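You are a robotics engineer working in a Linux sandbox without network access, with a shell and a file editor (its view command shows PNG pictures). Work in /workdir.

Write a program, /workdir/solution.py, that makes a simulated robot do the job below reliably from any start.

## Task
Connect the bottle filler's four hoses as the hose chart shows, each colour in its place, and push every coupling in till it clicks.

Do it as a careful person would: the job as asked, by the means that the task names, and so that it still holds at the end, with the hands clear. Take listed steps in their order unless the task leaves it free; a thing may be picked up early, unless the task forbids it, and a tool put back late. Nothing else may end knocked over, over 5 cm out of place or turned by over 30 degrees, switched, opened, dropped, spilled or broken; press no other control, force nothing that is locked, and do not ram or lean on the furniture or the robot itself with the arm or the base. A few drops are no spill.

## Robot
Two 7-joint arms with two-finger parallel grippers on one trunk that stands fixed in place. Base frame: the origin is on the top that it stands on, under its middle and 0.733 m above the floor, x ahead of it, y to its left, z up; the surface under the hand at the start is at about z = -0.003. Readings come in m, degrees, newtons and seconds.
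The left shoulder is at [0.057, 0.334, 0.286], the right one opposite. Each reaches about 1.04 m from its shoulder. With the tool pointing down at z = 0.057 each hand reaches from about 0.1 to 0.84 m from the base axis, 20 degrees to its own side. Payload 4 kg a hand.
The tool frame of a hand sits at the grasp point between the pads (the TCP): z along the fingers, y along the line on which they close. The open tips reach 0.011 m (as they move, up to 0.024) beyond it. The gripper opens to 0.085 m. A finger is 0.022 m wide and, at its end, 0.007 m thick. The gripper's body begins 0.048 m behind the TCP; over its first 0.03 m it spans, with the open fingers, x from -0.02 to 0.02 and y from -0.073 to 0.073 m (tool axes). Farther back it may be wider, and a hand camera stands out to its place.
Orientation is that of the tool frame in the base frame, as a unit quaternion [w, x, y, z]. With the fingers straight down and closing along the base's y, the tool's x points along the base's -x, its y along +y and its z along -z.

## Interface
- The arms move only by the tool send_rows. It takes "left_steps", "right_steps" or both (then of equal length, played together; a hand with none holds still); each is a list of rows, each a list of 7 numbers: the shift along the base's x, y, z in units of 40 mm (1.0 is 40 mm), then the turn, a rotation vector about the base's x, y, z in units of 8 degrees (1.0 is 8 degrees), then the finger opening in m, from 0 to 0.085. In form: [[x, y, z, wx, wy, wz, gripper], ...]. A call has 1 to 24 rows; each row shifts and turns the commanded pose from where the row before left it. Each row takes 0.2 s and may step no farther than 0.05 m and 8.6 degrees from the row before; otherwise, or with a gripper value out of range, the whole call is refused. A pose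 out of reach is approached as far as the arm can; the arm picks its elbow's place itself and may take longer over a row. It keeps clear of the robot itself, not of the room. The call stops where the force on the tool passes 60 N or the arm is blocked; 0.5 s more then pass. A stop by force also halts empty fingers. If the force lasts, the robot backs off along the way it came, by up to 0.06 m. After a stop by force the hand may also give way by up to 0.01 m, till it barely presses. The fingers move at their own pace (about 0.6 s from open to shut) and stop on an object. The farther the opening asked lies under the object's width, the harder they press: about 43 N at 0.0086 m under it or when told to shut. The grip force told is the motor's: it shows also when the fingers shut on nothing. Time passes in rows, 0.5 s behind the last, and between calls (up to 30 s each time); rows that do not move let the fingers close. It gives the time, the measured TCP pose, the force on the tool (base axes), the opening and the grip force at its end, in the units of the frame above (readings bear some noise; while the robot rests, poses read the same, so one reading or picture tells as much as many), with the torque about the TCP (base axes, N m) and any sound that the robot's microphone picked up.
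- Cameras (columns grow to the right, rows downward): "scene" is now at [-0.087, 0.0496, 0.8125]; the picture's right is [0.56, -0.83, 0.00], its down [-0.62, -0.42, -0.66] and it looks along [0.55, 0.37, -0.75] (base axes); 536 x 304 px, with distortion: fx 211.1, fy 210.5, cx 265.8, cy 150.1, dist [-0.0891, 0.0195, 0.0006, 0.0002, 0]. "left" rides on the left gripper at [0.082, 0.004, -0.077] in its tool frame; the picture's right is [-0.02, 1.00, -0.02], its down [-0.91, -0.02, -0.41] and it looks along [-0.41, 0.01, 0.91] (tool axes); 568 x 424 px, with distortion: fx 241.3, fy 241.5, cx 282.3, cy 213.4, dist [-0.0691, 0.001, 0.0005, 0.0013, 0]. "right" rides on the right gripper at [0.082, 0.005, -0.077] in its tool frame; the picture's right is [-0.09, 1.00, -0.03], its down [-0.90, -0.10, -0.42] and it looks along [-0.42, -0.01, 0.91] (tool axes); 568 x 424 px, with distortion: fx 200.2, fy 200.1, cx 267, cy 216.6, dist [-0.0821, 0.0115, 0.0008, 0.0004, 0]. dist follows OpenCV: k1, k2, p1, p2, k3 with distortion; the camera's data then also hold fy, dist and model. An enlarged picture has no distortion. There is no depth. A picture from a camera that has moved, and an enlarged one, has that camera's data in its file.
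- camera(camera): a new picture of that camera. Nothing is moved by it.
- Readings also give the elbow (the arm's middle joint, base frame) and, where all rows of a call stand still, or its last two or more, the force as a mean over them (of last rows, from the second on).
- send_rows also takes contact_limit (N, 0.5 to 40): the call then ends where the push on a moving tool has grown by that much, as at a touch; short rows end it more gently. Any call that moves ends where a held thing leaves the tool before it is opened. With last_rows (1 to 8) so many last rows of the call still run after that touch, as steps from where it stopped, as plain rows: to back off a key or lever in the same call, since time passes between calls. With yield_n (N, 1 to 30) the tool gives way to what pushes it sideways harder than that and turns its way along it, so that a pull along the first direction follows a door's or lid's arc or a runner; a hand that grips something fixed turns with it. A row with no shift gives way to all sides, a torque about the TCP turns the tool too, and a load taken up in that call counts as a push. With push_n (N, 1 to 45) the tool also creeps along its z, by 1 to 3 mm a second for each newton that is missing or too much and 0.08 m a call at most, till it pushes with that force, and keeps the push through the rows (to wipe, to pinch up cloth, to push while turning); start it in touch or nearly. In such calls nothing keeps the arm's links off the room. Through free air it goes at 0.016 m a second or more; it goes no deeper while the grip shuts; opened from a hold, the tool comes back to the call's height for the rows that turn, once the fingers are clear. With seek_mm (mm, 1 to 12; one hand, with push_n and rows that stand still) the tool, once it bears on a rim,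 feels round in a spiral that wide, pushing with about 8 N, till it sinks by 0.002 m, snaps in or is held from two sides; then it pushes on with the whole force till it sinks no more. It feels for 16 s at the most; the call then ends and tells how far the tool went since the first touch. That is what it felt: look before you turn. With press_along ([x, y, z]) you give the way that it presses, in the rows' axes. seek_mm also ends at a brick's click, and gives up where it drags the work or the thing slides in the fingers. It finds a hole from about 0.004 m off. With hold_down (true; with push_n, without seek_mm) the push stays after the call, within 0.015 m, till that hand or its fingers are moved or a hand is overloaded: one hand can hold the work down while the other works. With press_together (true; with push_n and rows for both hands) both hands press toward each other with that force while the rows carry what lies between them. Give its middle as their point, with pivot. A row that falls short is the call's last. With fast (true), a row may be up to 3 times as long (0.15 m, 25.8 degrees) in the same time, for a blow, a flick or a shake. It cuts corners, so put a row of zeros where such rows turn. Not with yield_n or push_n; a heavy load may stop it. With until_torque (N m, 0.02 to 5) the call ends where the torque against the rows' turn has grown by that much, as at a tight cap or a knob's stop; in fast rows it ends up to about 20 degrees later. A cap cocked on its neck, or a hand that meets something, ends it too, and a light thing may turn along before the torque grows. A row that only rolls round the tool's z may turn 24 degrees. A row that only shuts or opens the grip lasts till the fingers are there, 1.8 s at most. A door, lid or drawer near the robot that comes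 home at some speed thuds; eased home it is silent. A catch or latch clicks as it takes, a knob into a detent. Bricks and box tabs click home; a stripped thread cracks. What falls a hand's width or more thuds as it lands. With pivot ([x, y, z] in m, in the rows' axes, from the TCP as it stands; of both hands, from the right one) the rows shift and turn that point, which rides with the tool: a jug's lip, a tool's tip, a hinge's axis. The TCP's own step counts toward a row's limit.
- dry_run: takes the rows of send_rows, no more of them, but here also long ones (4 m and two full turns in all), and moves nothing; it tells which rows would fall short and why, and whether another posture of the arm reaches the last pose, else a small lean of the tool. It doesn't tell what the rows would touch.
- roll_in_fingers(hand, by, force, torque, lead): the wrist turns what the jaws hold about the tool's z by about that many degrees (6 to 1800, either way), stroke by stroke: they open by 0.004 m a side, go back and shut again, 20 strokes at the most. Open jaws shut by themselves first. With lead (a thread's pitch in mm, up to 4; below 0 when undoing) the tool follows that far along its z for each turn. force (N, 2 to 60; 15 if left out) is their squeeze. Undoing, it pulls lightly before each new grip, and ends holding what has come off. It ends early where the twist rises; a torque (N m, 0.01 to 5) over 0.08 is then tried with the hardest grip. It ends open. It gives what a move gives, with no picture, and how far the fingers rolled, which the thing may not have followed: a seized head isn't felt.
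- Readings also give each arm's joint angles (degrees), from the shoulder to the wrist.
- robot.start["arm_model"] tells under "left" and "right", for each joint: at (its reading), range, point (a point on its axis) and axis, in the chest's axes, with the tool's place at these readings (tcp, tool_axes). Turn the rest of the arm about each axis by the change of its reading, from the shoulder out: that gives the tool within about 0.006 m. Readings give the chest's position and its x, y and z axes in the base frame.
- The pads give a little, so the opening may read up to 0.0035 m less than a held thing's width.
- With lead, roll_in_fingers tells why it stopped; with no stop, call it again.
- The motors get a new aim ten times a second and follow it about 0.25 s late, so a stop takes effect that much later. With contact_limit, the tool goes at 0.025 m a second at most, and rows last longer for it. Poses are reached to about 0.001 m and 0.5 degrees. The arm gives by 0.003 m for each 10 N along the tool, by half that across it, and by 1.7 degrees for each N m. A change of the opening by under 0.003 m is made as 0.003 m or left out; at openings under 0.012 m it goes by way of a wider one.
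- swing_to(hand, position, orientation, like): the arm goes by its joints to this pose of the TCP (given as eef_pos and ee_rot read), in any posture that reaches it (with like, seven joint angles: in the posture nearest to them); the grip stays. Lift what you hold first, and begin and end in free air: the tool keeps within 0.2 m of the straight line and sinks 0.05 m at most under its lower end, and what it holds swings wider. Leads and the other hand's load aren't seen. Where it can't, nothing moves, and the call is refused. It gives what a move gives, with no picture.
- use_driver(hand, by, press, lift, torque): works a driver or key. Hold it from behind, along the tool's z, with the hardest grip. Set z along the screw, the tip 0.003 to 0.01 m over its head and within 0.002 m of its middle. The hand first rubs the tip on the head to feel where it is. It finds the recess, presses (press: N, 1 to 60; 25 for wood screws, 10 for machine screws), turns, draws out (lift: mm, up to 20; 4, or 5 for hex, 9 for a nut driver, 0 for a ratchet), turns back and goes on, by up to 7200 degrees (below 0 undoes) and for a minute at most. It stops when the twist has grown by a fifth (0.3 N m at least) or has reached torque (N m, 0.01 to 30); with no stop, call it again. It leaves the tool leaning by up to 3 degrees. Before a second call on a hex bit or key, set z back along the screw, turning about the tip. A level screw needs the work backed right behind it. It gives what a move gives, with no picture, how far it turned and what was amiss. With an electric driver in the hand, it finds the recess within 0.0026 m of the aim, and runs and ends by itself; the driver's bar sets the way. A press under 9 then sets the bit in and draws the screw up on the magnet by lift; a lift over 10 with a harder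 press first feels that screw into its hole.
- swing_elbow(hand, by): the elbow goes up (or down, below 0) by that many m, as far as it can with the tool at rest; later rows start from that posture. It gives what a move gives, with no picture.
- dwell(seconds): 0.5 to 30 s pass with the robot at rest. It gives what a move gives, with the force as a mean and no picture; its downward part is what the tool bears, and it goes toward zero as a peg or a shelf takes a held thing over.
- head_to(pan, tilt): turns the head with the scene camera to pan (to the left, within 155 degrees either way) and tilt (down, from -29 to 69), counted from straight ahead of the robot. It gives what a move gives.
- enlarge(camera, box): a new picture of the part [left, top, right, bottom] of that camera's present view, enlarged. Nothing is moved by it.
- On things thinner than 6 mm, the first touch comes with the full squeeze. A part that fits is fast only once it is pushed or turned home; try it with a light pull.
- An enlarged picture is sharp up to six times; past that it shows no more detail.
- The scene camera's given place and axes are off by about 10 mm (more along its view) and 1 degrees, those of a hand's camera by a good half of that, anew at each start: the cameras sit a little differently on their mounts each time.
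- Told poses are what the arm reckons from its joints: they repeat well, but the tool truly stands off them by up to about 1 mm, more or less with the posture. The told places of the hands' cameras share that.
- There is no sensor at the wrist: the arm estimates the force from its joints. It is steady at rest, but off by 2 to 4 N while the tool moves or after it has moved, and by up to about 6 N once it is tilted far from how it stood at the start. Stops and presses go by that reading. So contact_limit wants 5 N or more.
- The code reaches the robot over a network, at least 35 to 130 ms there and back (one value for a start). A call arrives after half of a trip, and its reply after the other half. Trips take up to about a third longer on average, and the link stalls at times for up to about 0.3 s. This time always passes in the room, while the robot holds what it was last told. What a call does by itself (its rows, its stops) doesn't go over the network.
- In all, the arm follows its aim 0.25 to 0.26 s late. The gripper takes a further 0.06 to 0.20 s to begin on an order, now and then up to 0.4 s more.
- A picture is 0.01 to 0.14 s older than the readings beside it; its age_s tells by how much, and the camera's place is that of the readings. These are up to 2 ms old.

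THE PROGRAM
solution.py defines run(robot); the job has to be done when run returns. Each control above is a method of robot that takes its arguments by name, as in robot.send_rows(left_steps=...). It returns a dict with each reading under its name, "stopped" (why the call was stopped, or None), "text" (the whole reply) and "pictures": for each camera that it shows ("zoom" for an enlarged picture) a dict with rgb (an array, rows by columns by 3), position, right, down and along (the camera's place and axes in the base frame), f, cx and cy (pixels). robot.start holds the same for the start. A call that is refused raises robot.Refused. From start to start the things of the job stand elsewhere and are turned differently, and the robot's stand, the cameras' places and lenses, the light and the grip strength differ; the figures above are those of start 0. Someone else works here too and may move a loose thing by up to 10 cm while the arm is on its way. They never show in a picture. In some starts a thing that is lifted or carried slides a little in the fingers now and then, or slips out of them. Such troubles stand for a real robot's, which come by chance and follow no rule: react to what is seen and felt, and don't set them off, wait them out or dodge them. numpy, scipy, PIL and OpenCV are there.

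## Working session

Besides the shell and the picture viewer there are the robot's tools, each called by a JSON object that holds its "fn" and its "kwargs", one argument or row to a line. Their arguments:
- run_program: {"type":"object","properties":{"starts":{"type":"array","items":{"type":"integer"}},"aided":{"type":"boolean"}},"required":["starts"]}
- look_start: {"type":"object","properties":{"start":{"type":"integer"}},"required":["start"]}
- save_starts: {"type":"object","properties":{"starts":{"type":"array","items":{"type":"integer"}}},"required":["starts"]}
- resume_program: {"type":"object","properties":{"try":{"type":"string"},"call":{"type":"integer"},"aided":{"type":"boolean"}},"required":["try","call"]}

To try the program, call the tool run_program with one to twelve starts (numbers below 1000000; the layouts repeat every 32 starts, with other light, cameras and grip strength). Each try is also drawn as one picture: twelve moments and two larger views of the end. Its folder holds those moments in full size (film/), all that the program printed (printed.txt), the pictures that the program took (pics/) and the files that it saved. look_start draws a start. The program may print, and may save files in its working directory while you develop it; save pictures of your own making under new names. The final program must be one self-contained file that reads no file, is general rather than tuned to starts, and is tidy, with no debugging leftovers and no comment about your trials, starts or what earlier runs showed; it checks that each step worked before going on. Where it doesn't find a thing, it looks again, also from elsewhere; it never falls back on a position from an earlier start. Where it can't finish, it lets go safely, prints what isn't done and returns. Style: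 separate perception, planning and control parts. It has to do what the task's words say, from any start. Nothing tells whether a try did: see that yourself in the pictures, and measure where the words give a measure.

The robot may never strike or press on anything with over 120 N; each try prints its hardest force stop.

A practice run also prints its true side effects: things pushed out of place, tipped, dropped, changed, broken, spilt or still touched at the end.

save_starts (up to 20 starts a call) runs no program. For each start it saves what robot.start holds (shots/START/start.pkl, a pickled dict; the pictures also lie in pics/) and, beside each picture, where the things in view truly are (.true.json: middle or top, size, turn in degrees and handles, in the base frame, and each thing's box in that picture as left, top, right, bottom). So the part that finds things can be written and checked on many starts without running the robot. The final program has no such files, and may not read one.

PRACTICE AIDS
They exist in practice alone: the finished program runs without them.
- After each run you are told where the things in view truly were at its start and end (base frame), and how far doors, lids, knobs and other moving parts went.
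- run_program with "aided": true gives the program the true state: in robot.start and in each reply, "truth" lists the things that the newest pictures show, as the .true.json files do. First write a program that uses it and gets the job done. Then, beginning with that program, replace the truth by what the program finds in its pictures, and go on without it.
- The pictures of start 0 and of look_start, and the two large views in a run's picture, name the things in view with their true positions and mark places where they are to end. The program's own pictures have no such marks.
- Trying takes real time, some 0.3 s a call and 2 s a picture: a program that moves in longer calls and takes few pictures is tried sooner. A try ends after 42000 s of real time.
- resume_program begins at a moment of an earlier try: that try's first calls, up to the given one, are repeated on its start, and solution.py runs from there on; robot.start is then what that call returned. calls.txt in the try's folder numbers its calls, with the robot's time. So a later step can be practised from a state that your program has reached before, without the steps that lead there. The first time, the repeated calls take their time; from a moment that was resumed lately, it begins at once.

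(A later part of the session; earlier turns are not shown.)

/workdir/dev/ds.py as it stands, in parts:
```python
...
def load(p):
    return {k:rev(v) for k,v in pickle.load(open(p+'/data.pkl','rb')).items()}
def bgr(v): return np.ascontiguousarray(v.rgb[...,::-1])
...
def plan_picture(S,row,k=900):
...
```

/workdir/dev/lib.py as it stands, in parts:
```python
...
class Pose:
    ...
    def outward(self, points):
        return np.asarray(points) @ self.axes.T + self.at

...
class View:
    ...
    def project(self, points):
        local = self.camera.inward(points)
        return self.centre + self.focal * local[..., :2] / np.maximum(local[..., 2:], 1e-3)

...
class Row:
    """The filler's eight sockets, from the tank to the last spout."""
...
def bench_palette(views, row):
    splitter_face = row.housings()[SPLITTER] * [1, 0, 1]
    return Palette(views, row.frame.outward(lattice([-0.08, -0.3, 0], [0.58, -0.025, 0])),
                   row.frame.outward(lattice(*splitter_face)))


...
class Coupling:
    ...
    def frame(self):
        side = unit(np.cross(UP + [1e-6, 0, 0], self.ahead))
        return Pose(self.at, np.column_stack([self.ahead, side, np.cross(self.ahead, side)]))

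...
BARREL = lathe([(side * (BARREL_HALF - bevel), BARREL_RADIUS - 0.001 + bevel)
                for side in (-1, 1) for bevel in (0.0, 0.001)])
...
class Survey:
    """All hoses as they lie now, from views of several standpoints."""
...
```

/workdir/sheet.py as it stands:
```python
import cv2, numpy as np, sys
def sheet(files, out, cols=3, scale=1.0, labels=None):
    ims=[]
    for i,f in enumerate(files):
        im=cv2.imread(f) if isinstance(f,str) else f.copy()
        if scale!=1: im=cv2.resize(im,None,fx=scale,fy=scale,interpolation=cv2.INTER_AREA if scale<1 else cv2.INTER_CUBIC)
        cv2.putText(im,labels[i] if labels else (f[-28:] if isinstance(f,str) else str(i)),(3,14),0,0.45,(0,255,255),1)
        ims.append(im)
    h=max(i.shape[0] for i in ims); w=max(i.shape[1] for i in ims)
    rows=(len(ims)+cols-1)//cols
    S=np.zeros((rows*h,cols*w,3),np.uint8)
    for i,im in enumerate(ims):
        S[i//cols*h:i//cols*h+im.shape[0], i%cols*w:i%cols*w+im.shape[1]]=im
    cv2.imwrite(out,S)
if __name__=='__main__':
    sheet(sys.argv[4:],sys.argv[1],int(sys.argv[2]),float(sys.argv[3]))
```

```bash
cd /workdir && cut -c1-260 runs/016_start0/log.txt
```

```text
right rrbbyggy scale 1.007 [ 0.2709  0.187  -0.0029] yaw 0.5
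S0 t64 r(41,-26,1)h-4p-0 r(6,-22,1)h177p0 b(9,-15,1)h170p-1 b(44,-16,1)h6p-3 y(60,-1,1)h9p-0 y(25,-4,1)h-179p0 g(-4,-10,1)h-174p-1 g(32,-7,1)h0p0 | gaps 
  plan plug red(6,-22,1)>0 c1.5 g0.0 t25 r0/0 | plug blue(9,-15,1)>2 c1.5 g0.0 t25 r0/0 | plug blue(44,-17,1)>3 c5.9 g0.0 t25 r0/0 | plug green(32,-7,1)>6 c7.4 g0.2 t25 r7/-12
   close 0 m1.00 d [-0.6  0.1 -0. ] dp 0 dh -0 ('true-found', array([ 1. ,  0.7, -0.2]))
   shut 16.8 of 17.1 [-0. -2.  2.]
   close 1 m0.45 d [ 0.1  0.2 -0.3] dp -1 dh 0 ('true-found', array([ 0.1, -0. ,  0.1]))
   push 14 tcp [  0.4 -36.4  18.9] F [-0. -9.  3.] true [ -0.1 -23.9   0.4] w 16.8
   STOP stopped in row 3 (right hand): it sank and bears again, or is held from two sides; the commanded pose is now the measured one [  0 -29  74] [-0.18 -8.82  1.01]
   seek 14 tcp [  0.2 -28.4  19.5] F [-0. -9.  1.] true [  0.  -15.9   0.4] w 16.8
   push 20 tcp [  0.1 -27.2  19.9] F [ -2. -15.   5.] true [  0.  -14.9   0.4] w 16.8
   heard snap 97.5
   push 26 tcp [  0.1 -22.8  19.7] F [ -1. -22.   3.] true [  0.  -10.9   0.4] w 16.8
  => ok [0] [0]
S1 t117 r(18,-30,1)h-35p-1 b(9,-15,1)h170p-0 b(44,-16,1)h6p-1 y(60,-1,1)h8p-0 y(25,-4,1)h-180p-2 g(-4,-10,1)h-175p-2 g(32,-7,1)h1p-2 | gaps 0:-0.4
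  plan plug blue(9,-15,1)>2 c1.5 g0.0 t25 r0/0 | plug red(18,-30,1)>1 c3.8 g0.0 t25 r0/0 | plug blue(44,-17,1)>3 c5.9 g0.0 t25 r0/0 | plug green(32,-7,1)>6 c8.4 g0.2 t25 r7/-12
   close 2 m0.76 d [ 0.1  0.2 -0. ] dp 0 dh 0 ('true-found', array([0.9, 0.2, 0.1]))
   shut 16.8 of 17.1 [-1.  0.  2.]
   close 3 m0.00 d [-0.1  0.   0.1] dp 0 dh 0 ('true-found', array([ 0.4, -0.4, -1.3]))
   push 14 tcp [  0.2 -30.1  18.9] F [-1. -6.  4.] true [ -0.4 -17.    0.5] w 16.8
   push 20 tcp [ -0.3 -28.1  18.9] F [ -2. -16.   7.] true [ -0.4 -15.    0.5] w 16.8
   heard snap 147.1
   push 26 tcp [ -0.1 -23.3  19.1] F [ -3. -22.   5.] true [ -0.4 -11.    0.5] w 16.8
  => ok [0, 2] [0, 2]
S2 t165 r(18,-30,1)h-35p-1 b(41,-21,1)h-10p-0 y(60,-1,1)h8p0 y(25,-4,1)h-180p-0 g(-4,-10,1)h-173p0 g(32,-7,1)h-1p0 | gaps 0:-0.3 2:-
  plan plug red(18,-30,1)>1 c0.0 g0.0 t25 r0/0 | plug blue(41,-21,1)>3 c0.0 g0.0 t25 r0/0 | plug green(32,-7,1)>6 c9.6 g0.4 t17 r7/-12
   close 4 m1.00 d [ 0.9 -0.6 -0. ] dp 0 dh -0 ('true-found', array([-0.5,  0.4,  0.3]))
   shut 15.7 of 17.1 [-0.  1.  1.]
   close 5 m0.40 d [-0.  -0.  -0.1] dp -0 dh -0 ('true-found', array([-0.4, -0.1, -0. ]))
   push 14 tcp [ -0.1 -32.1  18.9] F [-0. -7.  3.] true [  0.2 -20.8   0.5] w 15.7
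   push 20 tcp [ -0.2 -27.5  19.6] F [ -1. -15.   6.] true [ -0.7 -15.8   0.5] w 15.7
   push 26 tcp [ -0.3 -26.3  20. ] F [ -1. -24.   7.] true [ -0.7 -14.8   0.5] w 15.7
  => ok [0, 1, 2] [0, 2]
S3 t218 b(41,-21,1)h-11p-0 y(60,-1,1)h8p-0 y(25,-4,1)h-179p-0 g(-4,-10,1)h-173p0 g(32,-7,1)h-0p0 | gaps 0:0.0 1:3.8? 2:-
  plan press red(10,-2,5)>1 c0.0 g0.0 t48 r0/0.0 | plug blue(41,-21,1)>3 c0.0 g0.0 t25 r0/0 | plug green(32,-7,1)>6 c9.3 g0.4 t17 r7/-12
   shut 15.7 of 17.1 [1. 0. 1.]
   push 22 tcp [ -0.4 -35.6   9.8] F [ -1. -17.   5.] true [ -0.7 -14.8   0.5] w 15.7
   push 28 tcp [ -0.3 -35.3  10.2] F [ -1. -26.   4.] true [ -0.7 -14.8   1.5] w 15.7
   heard snap 236.3
   push 34 tcp [ -0.2 -31.3  10.1] F [ -1. -31.   4.] true [ -0.7 -10.8   0.5] w 15.7
  => ok [0, 1, 2] [0, 1, 2]
S4 t256 b(41,-21,1)h-11p-0 y(60,-1,1)h8p-0 y(25,-4,1)h-180p-0 g(32,-7,1)h-0p0 g(-4,-10,1)h-174p-1 | gaps 0:-0.3 1:0.1 2:-
  plan plug blue(41,-21,1)>3 c0.0 g0.0 t25 r0/0 | plug green(32,-7,1)>6 c9.3 g0.4 t17 r7/-12
   close 6 m1.00 d [-0.5 -0.9 -0.1] dp -0 dh -1 ('true-found', array([ 0.6,  0.1, -0.4]))
   shut 15.7 of 17.1 [-2. -1.  2.]
   close 7 m0.40 d [-0. -0.  0.] dp -0 dh -0 ('true-found', array([ 1. , -0.3,  0.2]))
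   push 14 tcp [  0.3 -33.2  19.7] F [-2. -7.  2.] true [  0.1 -20.5   0.4] w 15.7
   push 20 tcp [ -0.  -29.4  19.9] F [ -4. -15.   4.] true [ -0.8 -16.5   0.4] w 15.7
   push 26 tcp [ -0.1 -27.4  20.4] F [ -4. -24.   5.] true [ -0.8 -15.5   0.4] w 15.7
  => ok [0, 1, 2, 3] [0, 1, 2]
S5 t306 y(60,-1,1)h9p-0 y(25,-4,1)h179p-0 g(-4,-10,1)h-173p-0 g(32,-7,1)h0p-0 | gaps 0:-0.2 1:0.2 2:- 3:3.7?
  plan press blue(24,-2,5)>3 c0.0 g0.0 t48 r0/0.0 | plug green(32,-7,1)>6 c10.0 g0.2 t25 r7/-12
   shut 15.7 of 17.1 [0. 0. 0.]
   push 22 tcp [  0.5 -35.4   9.4] F [ -3. -18.   4.] true [  0.2 -15.5   1.4] w 15.7
   push 28 tcp [  0.4 -35.4   9.5] F [ -2. -27.   3.] true [  0.2 -15.5   1.4] w 15.7
   push 34 tcp [  0.2 -35.2   9.8] F [ -2. -33.   3.] true [  0.2 -15.5   1.4] w 15.7
   heard snap 323.8
   push 40 tcp [  0.4 -31.6   9.7] F [ -1. -36.   2.] true [  0.2 -11.5   1.4] w 15.1
  => ok [0, 1, 2, 3] [0, 1, 2, 3]
S6 t343 y(60,-1,1)h9p-0 y(25,-4,1)h-179p0 g(32,-7,1)h-0p0 g(-4,-10,1)h-174p-0 | gaps 0:-0.3 1:0.2 2:- 3:0.2
  plan plug green(32,-7,1)>6 c10.1 g0.2 t25 r7/-12
   close 8 m1.00 d [-0.8 -0.3 -0.1] dp -0 dh 1 ('true-found', array([ 0.9,  0.1, -0.3]))
   shut 16.5 of 17.1 [-1.  0.  1.]
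   close 9 m0.40 d [-0.2 -0.1 -0.4] dp -0 dh -0 ('true-found', array([ 1.4,  0. , -0.8]))
   push 14 tcp [ -3.  -35.6  19.2] F [-2. -8.  4.] true [  1.1 -21.4  -0.5] w 16.5
   push 20 tcp [ -2.9 -32.1  19. ] F [ -5. -17.   4.] true [  0.1 -17.4  -0.5] w 15.9
   push 26 tcp [ -3.3 -31.   19.2] F [ -5. -23.   4.] true [  0.1 -17.4  -0.5] w 15.9
  => ok [0, 1, 2, 3, 6] [0, 1, 2, 3]
S7 t391 y(60,-1,1)h8p-0 y(25,-4,1)h-177p4 g(23,-27,1)h-153p-0 | gaps 0:0.3 1:0.8 2:- 3:0.0 6:5.7?
  plan press green(43,-2,5)>6 c0.0 g0.0 t48 r0/0.0 | plug green(23,-27,1)>5 c0.1 g0.0 t25 r0/0
   shut 15.9 of 17.1 [-0. -1. -0.]
   push 22 tcp [  0.3 -35.4   9.3] F [ -6. -17.   3.] true [  0.1 -16.4  -0.5] w 15.9
   push 28 tcp [  0.1 -31.7   9.8] F [ -3. -23.   2.] true [  0.1 -12.4  -0.5] w 15.9
   heard snap 408.9
   push 34 tcp [  0.2 -29.7  10.5] F [ -4. -30.   2.] true [ -0.9 -11.3   0.5] w 15.7
  => ok [0, 1, 2, 3, 6] [0, 1, 2, 3, 6]
S8 t428 y(60,-1,1)h9p-0 y(25,-4,1)h-177p3 g(23,-27,1)h-151p-0 | gaps 0:-0.4 1:0.2 2:- 3:0.0 6:0.3
  plan plug green(23,-27,1)>5 c0.2 g0.0 t25 r0/0
   close 10 m1.00 d [ 0.6  0.3 -0. ] dp 0 dh -0 ('true-found', array([ 0.7,  0.2, -0.1]))
   shut 15.7 of 17.1 [-1.  1.  1.]
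   close 11 m0.40 d [ 0.1 -0.   0.4] dp 0 dh -0 ('true-found', array([ 1.4,  0.2, -0.4]))
   push 14 tcp [ -0.6 -31.2  18.9] F [-3. -7.  2.] true [ -0.5 -17.1   0.4] w 15.7
   push 20 tcp [ -0.4 -29.7  19.4] F [ -4. -17.   2.] true [ -0.5 -16.1   0.4] w 15.7
   push 26 tcp [ -0.4 -28.5  19.9] F [ -4. -23.   2.] true [ -0.5 -15.1   0.4] w 15.7
  => ok [0, 1, 2, 3, 5, 6] [0, 1, 2, 3, 6]
S9 t480 y(60,-1,1)h9p-0 y(25,-4,1)h-178p0 | gaps 0:-0.4 1:0.0 2:- 3:-0.2 5:3.7? 6:0.3
  plan press green(35,-2,5)>5 c0.0 g0.0 t48 r0/0.0
   shut 15.7 of 17.1 [ 0.  1. -1.]
   push 22 tcp [ -0.2 -35.7   8.9] F [ -6. -17.   2.] true [ -0.5 -15.1   0.4] w 15.1
   push 28 tcp [ -0.1 -35.7   9.5] F [ -5. -26.   2.] true [ -0.5 -15.1   0.4] w 15.1
   push 34 tcp [  0.  -35.6   9.7] F [ -5. -33.   2.] true [ -0.5 -15.1   1.4] w 15.1
   heard snap 498.7
   push 40 tcp [ -0.2 -31.4   9.4] F [ -3. -35.   1.] true [ -0.5 -11.1   0.4] w 15.1
  => ok [0, 1, 2, 3, 5, 6] [0, 1, 2, 3, 5, 6]
S10 t517 y(60,-1,1)h8p-0 y(25,-4,1)h-177p2 | gaps 0:-0.1 1:0.3 2:- 3:0.1 5:0.2 6:0.5
  plan 
S11 t535 y(60,-1,1)h9p-0 y(25,-4,1)h-179p1 | gaps 0:0.5 1:1.3 2:- 3:0.5 5:0.2 6:0.2
  plan 
S12 t552 y(60,-1,1)h9p-0 y(25,-4,1)h-177p1 | gaps 0:-0.3 1:0.0 2:- 3:0.0 5:0.0 6:0.1
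  plan 
Stopped: no loose coupling can be taken. Not done: yellow hose in splitter A, yellow hose in spout A.
HIST plr0 plb2 plr1 prr1 plb3 prb3 plg6 prg6 plg5 prg5
```

View /workdir/runs/016_start0/film.png

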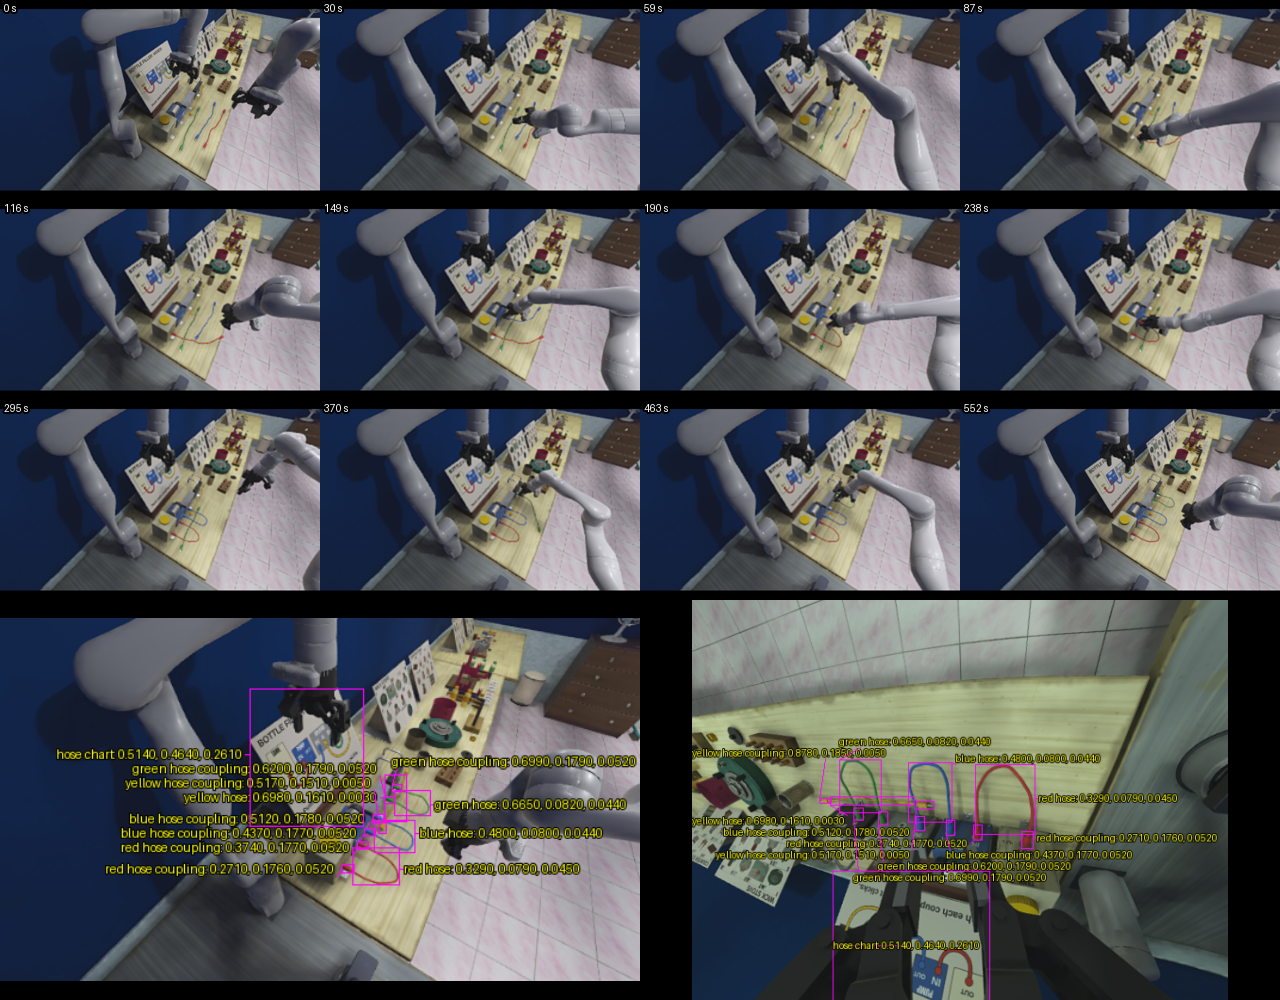

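```bash
cd /workdir && ls -l --time-style=full-iso runs/016_start171/ solution.py | cut -c30-; grep -v -e '^   push' -e heard -e '   close' runs/016_start171/log.txt | cut -c1-230 
```

```text
2 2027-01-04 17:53:29.425053821 +0000 solution.py



6113 1970-01-01 00:00:00.000000000 +0000 calls.txt
0880 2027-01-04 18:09:35.101099987 +0000 data.pkl
4096 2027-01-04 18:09:55.693100971 +0000 film
9165 1970-01-01 00:00:00.000000000 +0000 film.png
1446 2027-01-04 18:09:35.096342495 +0000 log.txt
4576 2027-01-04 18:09:17.860365112 +0000 pics
   0 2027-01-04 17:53:40.807214026 +0000 printed.txt
0472 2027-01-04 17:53:40.518024375 +0000 solution.py
right rrbbyggy scale 0.964 [ 0.2869  0.1005 -0.0054] yaw 6.3
S0 t64 r(7,-24,1)h-166p-0 r(42,-21,1)h-3p0 b(30,-3,1)h17p0 b(-4,-13,1)h-165p0 y(18,-12,1)h175p-2 y(53,-11,1)h7p0 g(4,-20,1)h-153p-0 g(38,-16,1)h-14p0 | gaps 
  plan plug red(7,-24,1)>0 c1.5 g0.0 t25 r0/0 | plug yellow(53,-11,1)>7 c3.5 g0.1 t32 r0/-24 | plug blue(-4,-13,1)>2 c3.9 g0.0 t25 r0/0 | plug yellow(18,-12,1)>4 c5.1 g0.2 t25 r0/0
   shut 15.8 of 16.4 [ 2. -0.  2.]
  => ok [0] [0]
S1 t119 r(18,-30,1)h-40p-0 b(-4,-13,1)h-163p-0 b(30,-3,1)h16p0 y(53,-11,1)h7p0 y(18,-12,1)h175p-1 g(4,-20,1)h-154p-0 g(38,-16,1)h-14p0 | gaps 0:-0.0
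  plan plug red(18,-30,1)>1 c0.0 g0.0 t25 r0/0 | plug yellow(53,-11,1)>7 c2.7 g0.1 t32 r0/-24 | plug yellow(18,-12,1)>4 c5.1 g0.2 t25 r0/0 | plug blue(-4,-13,1)>2 c6.5 g0.0 t25 r0/0
   touch short 1.0
   shut 15.1 of 16.4 [-1. -1. -1.]
  => ok [0, 1] [0, 1]
S2 t176 b(-4,-13,1)h-165p-0 b(30,-3,1)h16p0 y(53,-11,1)h7p0 y(18,-12,1)h175p-2 g(38,-16,1)h-13p-2 g(4,-20,1)h-153p-0 | gaps 0:-0.8 1:-0.0
  plan plug yellow(53,-11,1)>7 c2.7 g0.1 t32 r0/-24 | plug yellow(18,-12,1)>4 c5.1 g0.2 t25 r0/0 | plug green(38,-16,1)>6 c5.7 g0.0 t25 r0/-12 | plug blue(-4,-13,1)>2 c6.7 g0.0 t25 r0/0
   shut 15.8 of 16.4 [-2. -1. -1.]
  => ok [0, 1, 7] [0, 1]
S3 t225 b(30,-3,1)h18p-0 b(-4,-13,1)h-166p-0 y(24,-15,1)h172p-0 g(4,-20,1)h-152p-0 g(38,-17,1)h-14p0 | gaps 0:-0.7 1:-0.3 7:4.7?
  plan press yellow(50,-2,5)>7 c0.0 g0.3 t48 r-24/0.0 | shift green(4,-20,1)>-1 c4.7 g0.4 t17 r-7/-7 | plug yellow(24,-15,1)>4 c5.2 g1.9 t17 r14/0 | shift green(38,-17,1)>-1 c6.0 g1.1 t8 r21/21
   shut 14.8 of 16.4 [-4.  2.  1.]
   STOP stopped in row 5 (right hand): the arm was blocked; the commanded pose is now the measured one [494 -29  62] [ -4.07 -29.99   1.57]
  => ok [0, 1, 7] [0, 1, 7]
S4 t264 b(30,-3,1)h18p-0 b(-4,-13,1)h-163p0 y(24,-15,1)h172p0 g(38,-17,1)h-14p0 g(4,-20,1)h-152p-0 | gaps 0:-0.4 1:-0.3 7:0.5
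  plan plug yellow(24,-15,1)>4 c5.0 g1.7 t17 r14/0 | plug blue(-4,-13,1)>2 c6.7 g0.0 t25 r0/0 | plug green(38,-17,1)>6 c6.7 g2.3 t25 r7/-12
   shut 15.5 of 16.4 [ 1. -0.  2.]
  => ok [0, 1, 4, 7] [0, 1, 4, 7]
S5 t313 b(-4,-13,1)h-165p-0 b(30,-4,2)h-63p48 g(38,-17,1)h-13p-0 g(4,-20,1)h-153p-0 | gaps 0:-0.1 1:0.1 4:0.1 7:0.9
  plan plug green(38,-17,1)>6 c2.5 g0.6 t25 r7/-12 | plug blue(-4,-13,1)>2 c6.9 g0.0 t25 r0/0
   shut 15.8 of 16.4 [-1. -0. -0.]
  => ok [0, 1, 4, 6, 7] [0, 1, 4, 7]
S6 t365 b(-4,-13,1)h-166p-0 b(30,-3,1)h15p-0 g(36,-35,-2)h-102p-25 | gaps 0:-0.5 1:-0.3 4:-0.6 6:3.8? 7:0.3
  plan press green(43,-2,5)>6 c0.0 g0.1 t48 r-6/0.0 | shift green(36,-35,-2)>-1 c3.8 g0.0 t25 r0/0 | plug blue(-4,-13,1)>2 c6.9 g0.0 t25 r0/0
   shut 15.1 of 16.4 [-3.  3.  2.]
  => ok [0, 1, 4, 6, 7] [0, 1, 4, 6, 7]
S7 t401 b(30,-3,1)h21p-1 b(-4,-13,1)h-166p-0 g(36,-35,-1)h-100p-23 | gaps 0:-0.2 1:0.1 4:-0.1 6:1.2 7:0.8
  plan shift green(36,-35,-1)>-1 c3.8 g0.0 t25 r0/0 | plug blue(-4,-13,1)>2 c6.9 g0.0 t25 r0/0
   shut 14.8 of 16.4 [ 1. -0.  2.]
   touch short 1.1
  => ok [0, 1, 4, 6, 7] [0, 1, 4, 6, 7]
S8 t455 b(-4,-13,1)h-165p-0 b(30,-3,1)h22p-1 g(25,-29,1)h-131p-1 | gaps 0:-0.7 1:-0.5 4:-0.7 6:0.7 7:0.4
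  plan shift green(25,-29,1)>-1 c4.0 g0.0 t25 r0/0 | plug blue(-4,-13,1)>2 c6.9 g0.0 t25 r0/0
   shut 14.8 of 16.4 [-0. -0.  1.]
  => ok [0, 1, 4, 6, 7] [0, 1, 4, 6, 7]
S9 t510 b(31,-2,0)h-95p59 b(-4,-13,0)h-162p4 g(20,-24,0)h-150p-0 | gaps 0:-0.1 1:0.3 4:0.1 6:-0.9 7:-0.5
  plan plug green(20,-24,0)>5 c2.0 g0.2 t17 r0/0 | plug blue(-4,-13,0)>2 c7.3 g0.5 t25 r0/0
   shut 14.8 of 16.4 [ 1. -0.  2.]
  => ok [0, 1, 4, 5, 6, 7] [0, 1, 4, 6, 7]
S10 t564 b(-4,-13,1)h-164p-0 g(29,-4,2)h120p-21 | gaps 0:-0.6 1:-0.2 4:-0.3 5:28.3E? 6:0.8 7:0.4
  plan press green(35,-2,5)>5 c0.0 g0.0 t48 r0/0.0 | plug blue(-4,-13,1)>2 c6.1 g0.0 t25 r0/0
   shut 0.0 of 16.4 [-2.  3.  2.]
  => FAIL [0, 1, 4, 5, 6, 7] [0, 1, 4, 6, 7]
S11 t595 b(-4,-14,1)h-164p-0 g(29,-4,2)h121p-21 | gaps 0:-0.1 1:0.2 4:-0.0 5:-E? 6:1.3 7:1.1
  plan plug blue(-4,-13,1)>2 c6.1 g0.0 t25 r0/0
   shut 14.8 of 16.4 [0. 1. 2.]
  => ok [0, 1, 2, 4, 6, 7] [0, 1, 2, 4, 6, 7]
S12 t647 b(33,-31,1)h-45p-0 g(29,-4,1)h122p-22 | gaps 0:-0.0 1:0.2 2:- 4:0.0 6:1.2 7:0.7
  plan plug blue(33,-31,1)>3 c0.0 g0.0 t25 r0/0 | rake green(29,-4,1)>-1 c12.5 g0.0 t0.0 r0.0/0.0
   shut 15.1 of 16.4 [ 0. -1. -0.]
  => ok [0, 1, 2, 3, 4, 6, 7] [0, 1, 2, 4, 6, 7]
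S13 t702 g(29,-4,1)h123p-21 | gaps 0:-0.7 1:-0.3 2:- 3:3.3? 4:-0.3 6:0.9 7:0.6
  plan press blue(24,-2,5)>3 c0.0 g0.0 t48 r0/0.0 | rake green(29,-4,1)>-1 c12.3 g0.0 t0.0 r0.0/0.0
   shut 15.1 of 16.4 [-3.  3.  3.]
  => ok [0, 1, 2, 3, 4, 6, 7] [0, 1, 2, 3, 4, 6, 7]
S14 t736 g(29,-4,1)h122p-22 | gaps 0:-0.7 1:-0.1 2:- 3:-0.4 4:-0.2 6:0.9 7:0.8
  plan rake green(29,-4,1)>-1 c12.7 g0.0 t0.0 r0.0/0.0
   STOP stopped in row 4 (right hand): the force on the tool changed by as much as was asked; the commanded pose now lies on the row's line, as far along as t [303 -54  67] [-1.6 -1.1 12.1]
   touch short 41.4
  => FAIL [0, 1, 2, 3, 4, 6, 7] [0, 1, 2, 3, 4, 6, 7]
S15 t773 g(29,-4,1)h124p-15 | gaps 0:-0.4 1:-0.1 2:- 3:-0.2 4:-0.3 6:0.7 7:0.3
  plan rake green(29,-4,1)>-1 c11.2 g0.0 t0.0 r0.0/0.0
   STOP stopped in row 4 (right hand): the force on the tool changed by as much as was asked; the commanded pose now lies on the row's line, as far along as t [303 -56  67] [-3.5 -1.  12.4]
   touch short 40.9
  => FAIL [0, 1, 2, 3, 4, 6, 7] [0, 1, 2, 3, 4, 6, 7]
S16 t810 g(28,-4,1)h124p-16 | gaps 0:-0.6 1:-0.0 2:- 3:-0.3 4:-0.4 6:1.0 7:0.5
  plan rake green(28,-4,1)>-1 c12.0 g0.0 t0.0 r0.0/0.0
   STOP stopped in row 4 (right hand): the force on the tool changed by as much as was asked; the commanded pose now lies on the row's line, as far along as t [302 -53  68] [-2.4 -2.  12.7]
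   touch short 42.1
  => FAIL [0, 1, 2, 3, 4, 6, 7] [0, 1, 2, 3, 4, 6, 7]
S17 t846 g(28,-4,1)h126p-16 | gaps 0:-0.4 1:-0.3 2:- 3:-0.1 4:-0.2 6:1.0 7:0.6
  plan rake green(28,-4,1)>-1 c12.1 g0.0 t0.0 r0.0/0.0
   STOP stopped in row 4 (right hand): the force on the tool changed by as much as was asked; the commanded pose now lies on the row's line, as far along as t [300 -52  70] [-2.8  0.1 12.8]
   touch short 43.8
  => FAIL [0, 1, 2, 3, 4, 6, 7] [0, 1, 2, 3, 4, 6, 7]
S18 t883 g(28,-4,1)h127p-17 | gaps 0:-0.7 1:-0.3 2:- 3:-0.4 4:-0.4 6:0.9 7:0.5
  plan rake green(28,-4,1)>-1 c11.5 g0.0 t0.0 r0.0/0.0
   STOP stopped in row 3 (right hand): the force on the tool changed by as much as was asked; the commanded pose now lies on the row's line, as far along as t [297 -52  70] [-1.9  0.3 12.9]
   touch short 44.3
  => FAIL [0, 1, 2, 3, 4, 6, 7] [0, 1, 2, 3, 4, 6, 7]
S19 t919 g(27,-4,1)h129p-20 | gaps 0:0.0 1:0.3 2:- 3:0.1 4:0.3 6:1.5 7:1.2
  plan rake green(27,-4,1)>-1 c13.5 g0.0 t0.0 r0.0/0.0
   STOP stopped in row 3 (right hand): the force on the tool changed by as much as was asked; the commanded pose now lies on the row's line, as far along as t [277 -51  69] [-4.2 -0.6  6.1]
   touch short 43.0
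  => FAIL [0, 1, 2, 3, 4, 6, 7] [0, 1, 2, 3, 4, 6, 7]
Stopped: too many moves have failed. Not done: green hose in splitter B.
HIST plr0 plr1 ply7 pry7 ply4 plg6 prg6 shg shg plg5 prg5! plb2 plb3 prb3 rag! rag! rag! rag! rag! rag!
```

```bash
cd /workdir && cat > dev/closes.py <<'E'
from ds import *
# usage: closes.py run [indices]
def draw(c,row,size=300):
    v=c['view']; im=bgr(v).copy(); im[v.clear==0]//=2
    k=size/max(im.shape[:2]); im=cv2.resize(im,None,fx=k,fy=k)
    for cp,col in ((c['guess'],(255,0,255)),(c['found'],(255,255,255))):
        cv2.polylines(im,[cv2.convexHull((v.project(cp.frame.outward(row.scale*BARREL))*k).astype(np.int32))],True,col,1)
    return im
if __name__=='__main__':
    D=load('/workdir/runs/'+sys.argv[1]); row=Row(D['sockets'])
    I=[int(a) for a in sys.argv[2:]] or range(len(D['close']))
    sheet([draw(D['close'][i],row) for i in I],'/workdir/tmp/a.png',min(6,len(I)),1.0,[f"{i} m{D['close'][i]['match']:.2f}" for i in I])
E
python3 dev/closes.py 016_start0
```

```text
(no output)
```

View /workdir/tmp/a.png

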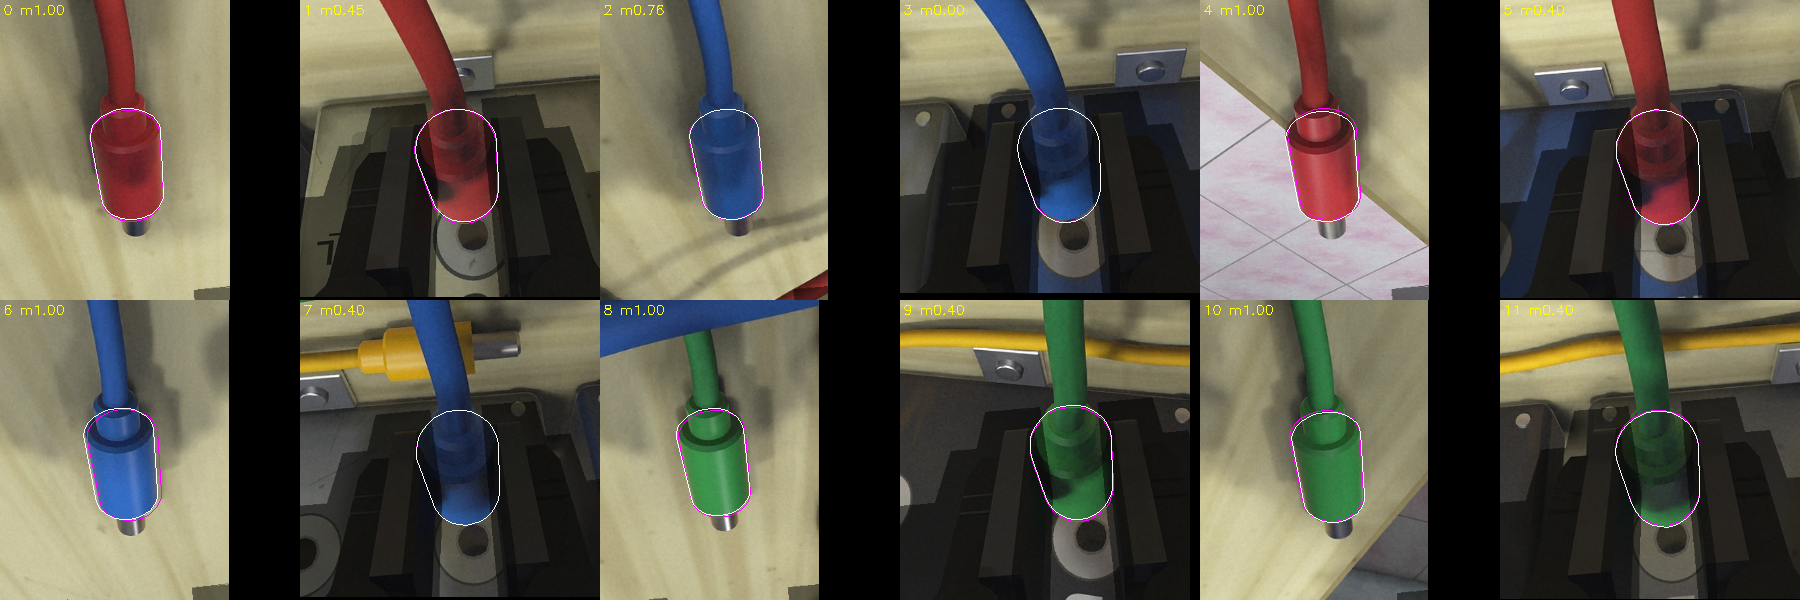

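```bash
cd /workdir && sed -n '/^S9 /,/^S10/p' runs/016_start171/log.txt | cut -c1-200; grep close runs/016_start171/log.txt; cat > dev/surv.py <<'E'
from ds import *
# usage: surv.py run view step...
D=load('/workdir/runs/'+sys.argv[1]); row=Row(D['sockets'])
ims=[];L=[]
for k in map(int,sys.argv[3:]):
    for w in sys.argv[2]:
        if w=='p': im=plan_picture(Survey(D['surveys'][k],bench_palette(D['surveys'][0],row),row),row,700)
        else:
            im=bgr(D['surveys'][k][int(w)])[::-1,::-1]; s=min(750/im.shape[1],504/im.shape[0]); im=cv2.resize(im,None,fx=s,fy=s,interpolation=cv2.INTER_AREA)
        ims.append(im); L.append(f'S{k} {w}')
sheet(ims,'/workdir/tmp/b.png',2,1.0,L)
E
python3 dev/closes.py 016_start171 10 11 12 13 14 15;  python3 dev/surv.py 016_start171 0 5 6 9 10
```

```text
S9 t510 b(31,-2,0)h-95p59 b(-4,-13,0)h-162p4 g(20,-24,0)h-150p-0 | gaps 0:-0.1 1:0.3 4:0.1 6:-0.9 7:-0.5
  plan plug green(20,-24,0)>5 c2.0 g0.2 t17 r0/0 | plug blue(-4,-13,0)>2 c7.3 g0.5 t25 r0/0
   close 12 m0.97 d [ 4.5 -1.8 -0. ] dp 0 dh -0 ('true-found', array([-2.5, -0.1,  3. ]))
   shut 14.8 of 16.4 [ 1. -0.  2.]
   close 13 m0.35 d [ 0.1 -0.2  1. ] dp 1 dh -0 ('true-found', array([-1.7,  1.2,  1.7]))
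   push 14 tcp [  2.6 -32.1  21. ] F [-3. -9.  4.] true [  2.6 -22.9   2.4] w 14.8
   push 20 tcp [  2.5 -32.   21.2] F [ -3. -18.   4.] true [  2.6 -22.9   2.4] w 14.8
   push 26 tcp [  2.3 -31.7  21.5] F [ -3. -24.   4.] true [  2.6 -22.9   3.4] w 14.8
  => ok [0, 1, 4, 5, 6, 7] [0, 1, 4, 6, 7]
S10 t564 b(-4,-13,1)h-164p-0 g(29,-4,2)h120p-21 | gaps 0:-0.6 1:-0.2 4:-0.3 5:28.3E? 6:0.8 7:0.4
   close 0 m1.00 d [ 0.4 -0.2 -0. ] dp 0 dh 1 ('true-found', array([ 1.5, -0.4,  0.4]))
   close 1 m0.40 d [-0.  -0.7 -0.1] dp -0 dh -0 ('true-found', array([1.5, 1.3, 0.1]))
   close 2 m1.00 d [-0.8 -1.4 -0. ] dp 0 dh -0 ('true-found', array([0.4, 0.8, 0.7]))
   close 3 m0.35 d [ 0.  -0.6  0.3] dp 0 dh -0 ('true-found', array([1. , 0.3, 0.1]))
   close 4 m1.00 d [-2.8  0.6 -0.1] dp -0 dh -0 ('true-found', array([ 1.5,  0.9, -0.5]))
   close 5 m0.40 d [-0.1 -0.2  0.2] dp 0 dh -0 ('true-found', array([ 2.1, -0.2, -0.1]))
   close 6 m1.00 d [ 0.6 -0.2  0. ] dp 0 dh 1 ('true-found', array([ 1.3, -0.2,  0.1]))
   close 7 m0.35 d [-0.1 -2.4 -1. ] dp -1 dh -0 ('true-found', array([-0.8,  2.4,  1.5]))
   close 8 m1.00 d [-2.1 -0.5 -0. ] dp 0 dh -0 ('true-found', array([ 0.7,  1.4, -0.1]))
   close 9 m0.40 d [-0.  -1.2  0. ] dp 0 dh -0 ('true-found', array([1.7, 1.2, 0.9]))
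   close 10 m0.79 d [ 0.7 -1.3 -0. ] dp -0 dh -1 ('true-found', array([-0.6,  0.7,  0.5]))
   close 11 m1.00 d [ 1.1 -1.1 -0. ] dp 0 dh 0 ('true-found', array([0.1, 0.3, 0.1]))
   close 12 m0.97 d [ 4.5 -1.8 -0. ] dp 0 dh -0 ('true-found', array([-2.5, -0.1,  3. ]))
   close 13 m0.35 d [ 0.1 -0.2  1. ] dp 1 dh -0 ('true-found', array([-1.7,  1.2,  1.7]))
   close 14 m0.73 d [ 0.3 -0.7 -0. ] dp -0 dh 0 ('true-found', array([ 2.5,  0.7, -0.5]))
   close 15 m0.46 d [  0.3   0.1 -35.4] dp -21 dh 0 ('true-found', array([-10.7,  -0.1,  34. ]))
   close 16 m1.00 d [-1.1 -1.2 -0.1] dp -0 dh -0 ('true-found', array([ 0.4,  1.1, -0.2]))
   close 17 m0.40 d [-0.1 -0.5 -1. ] dp -1 dh -0 ('true-found', array([0.6, 0.8, 0.5]))
```

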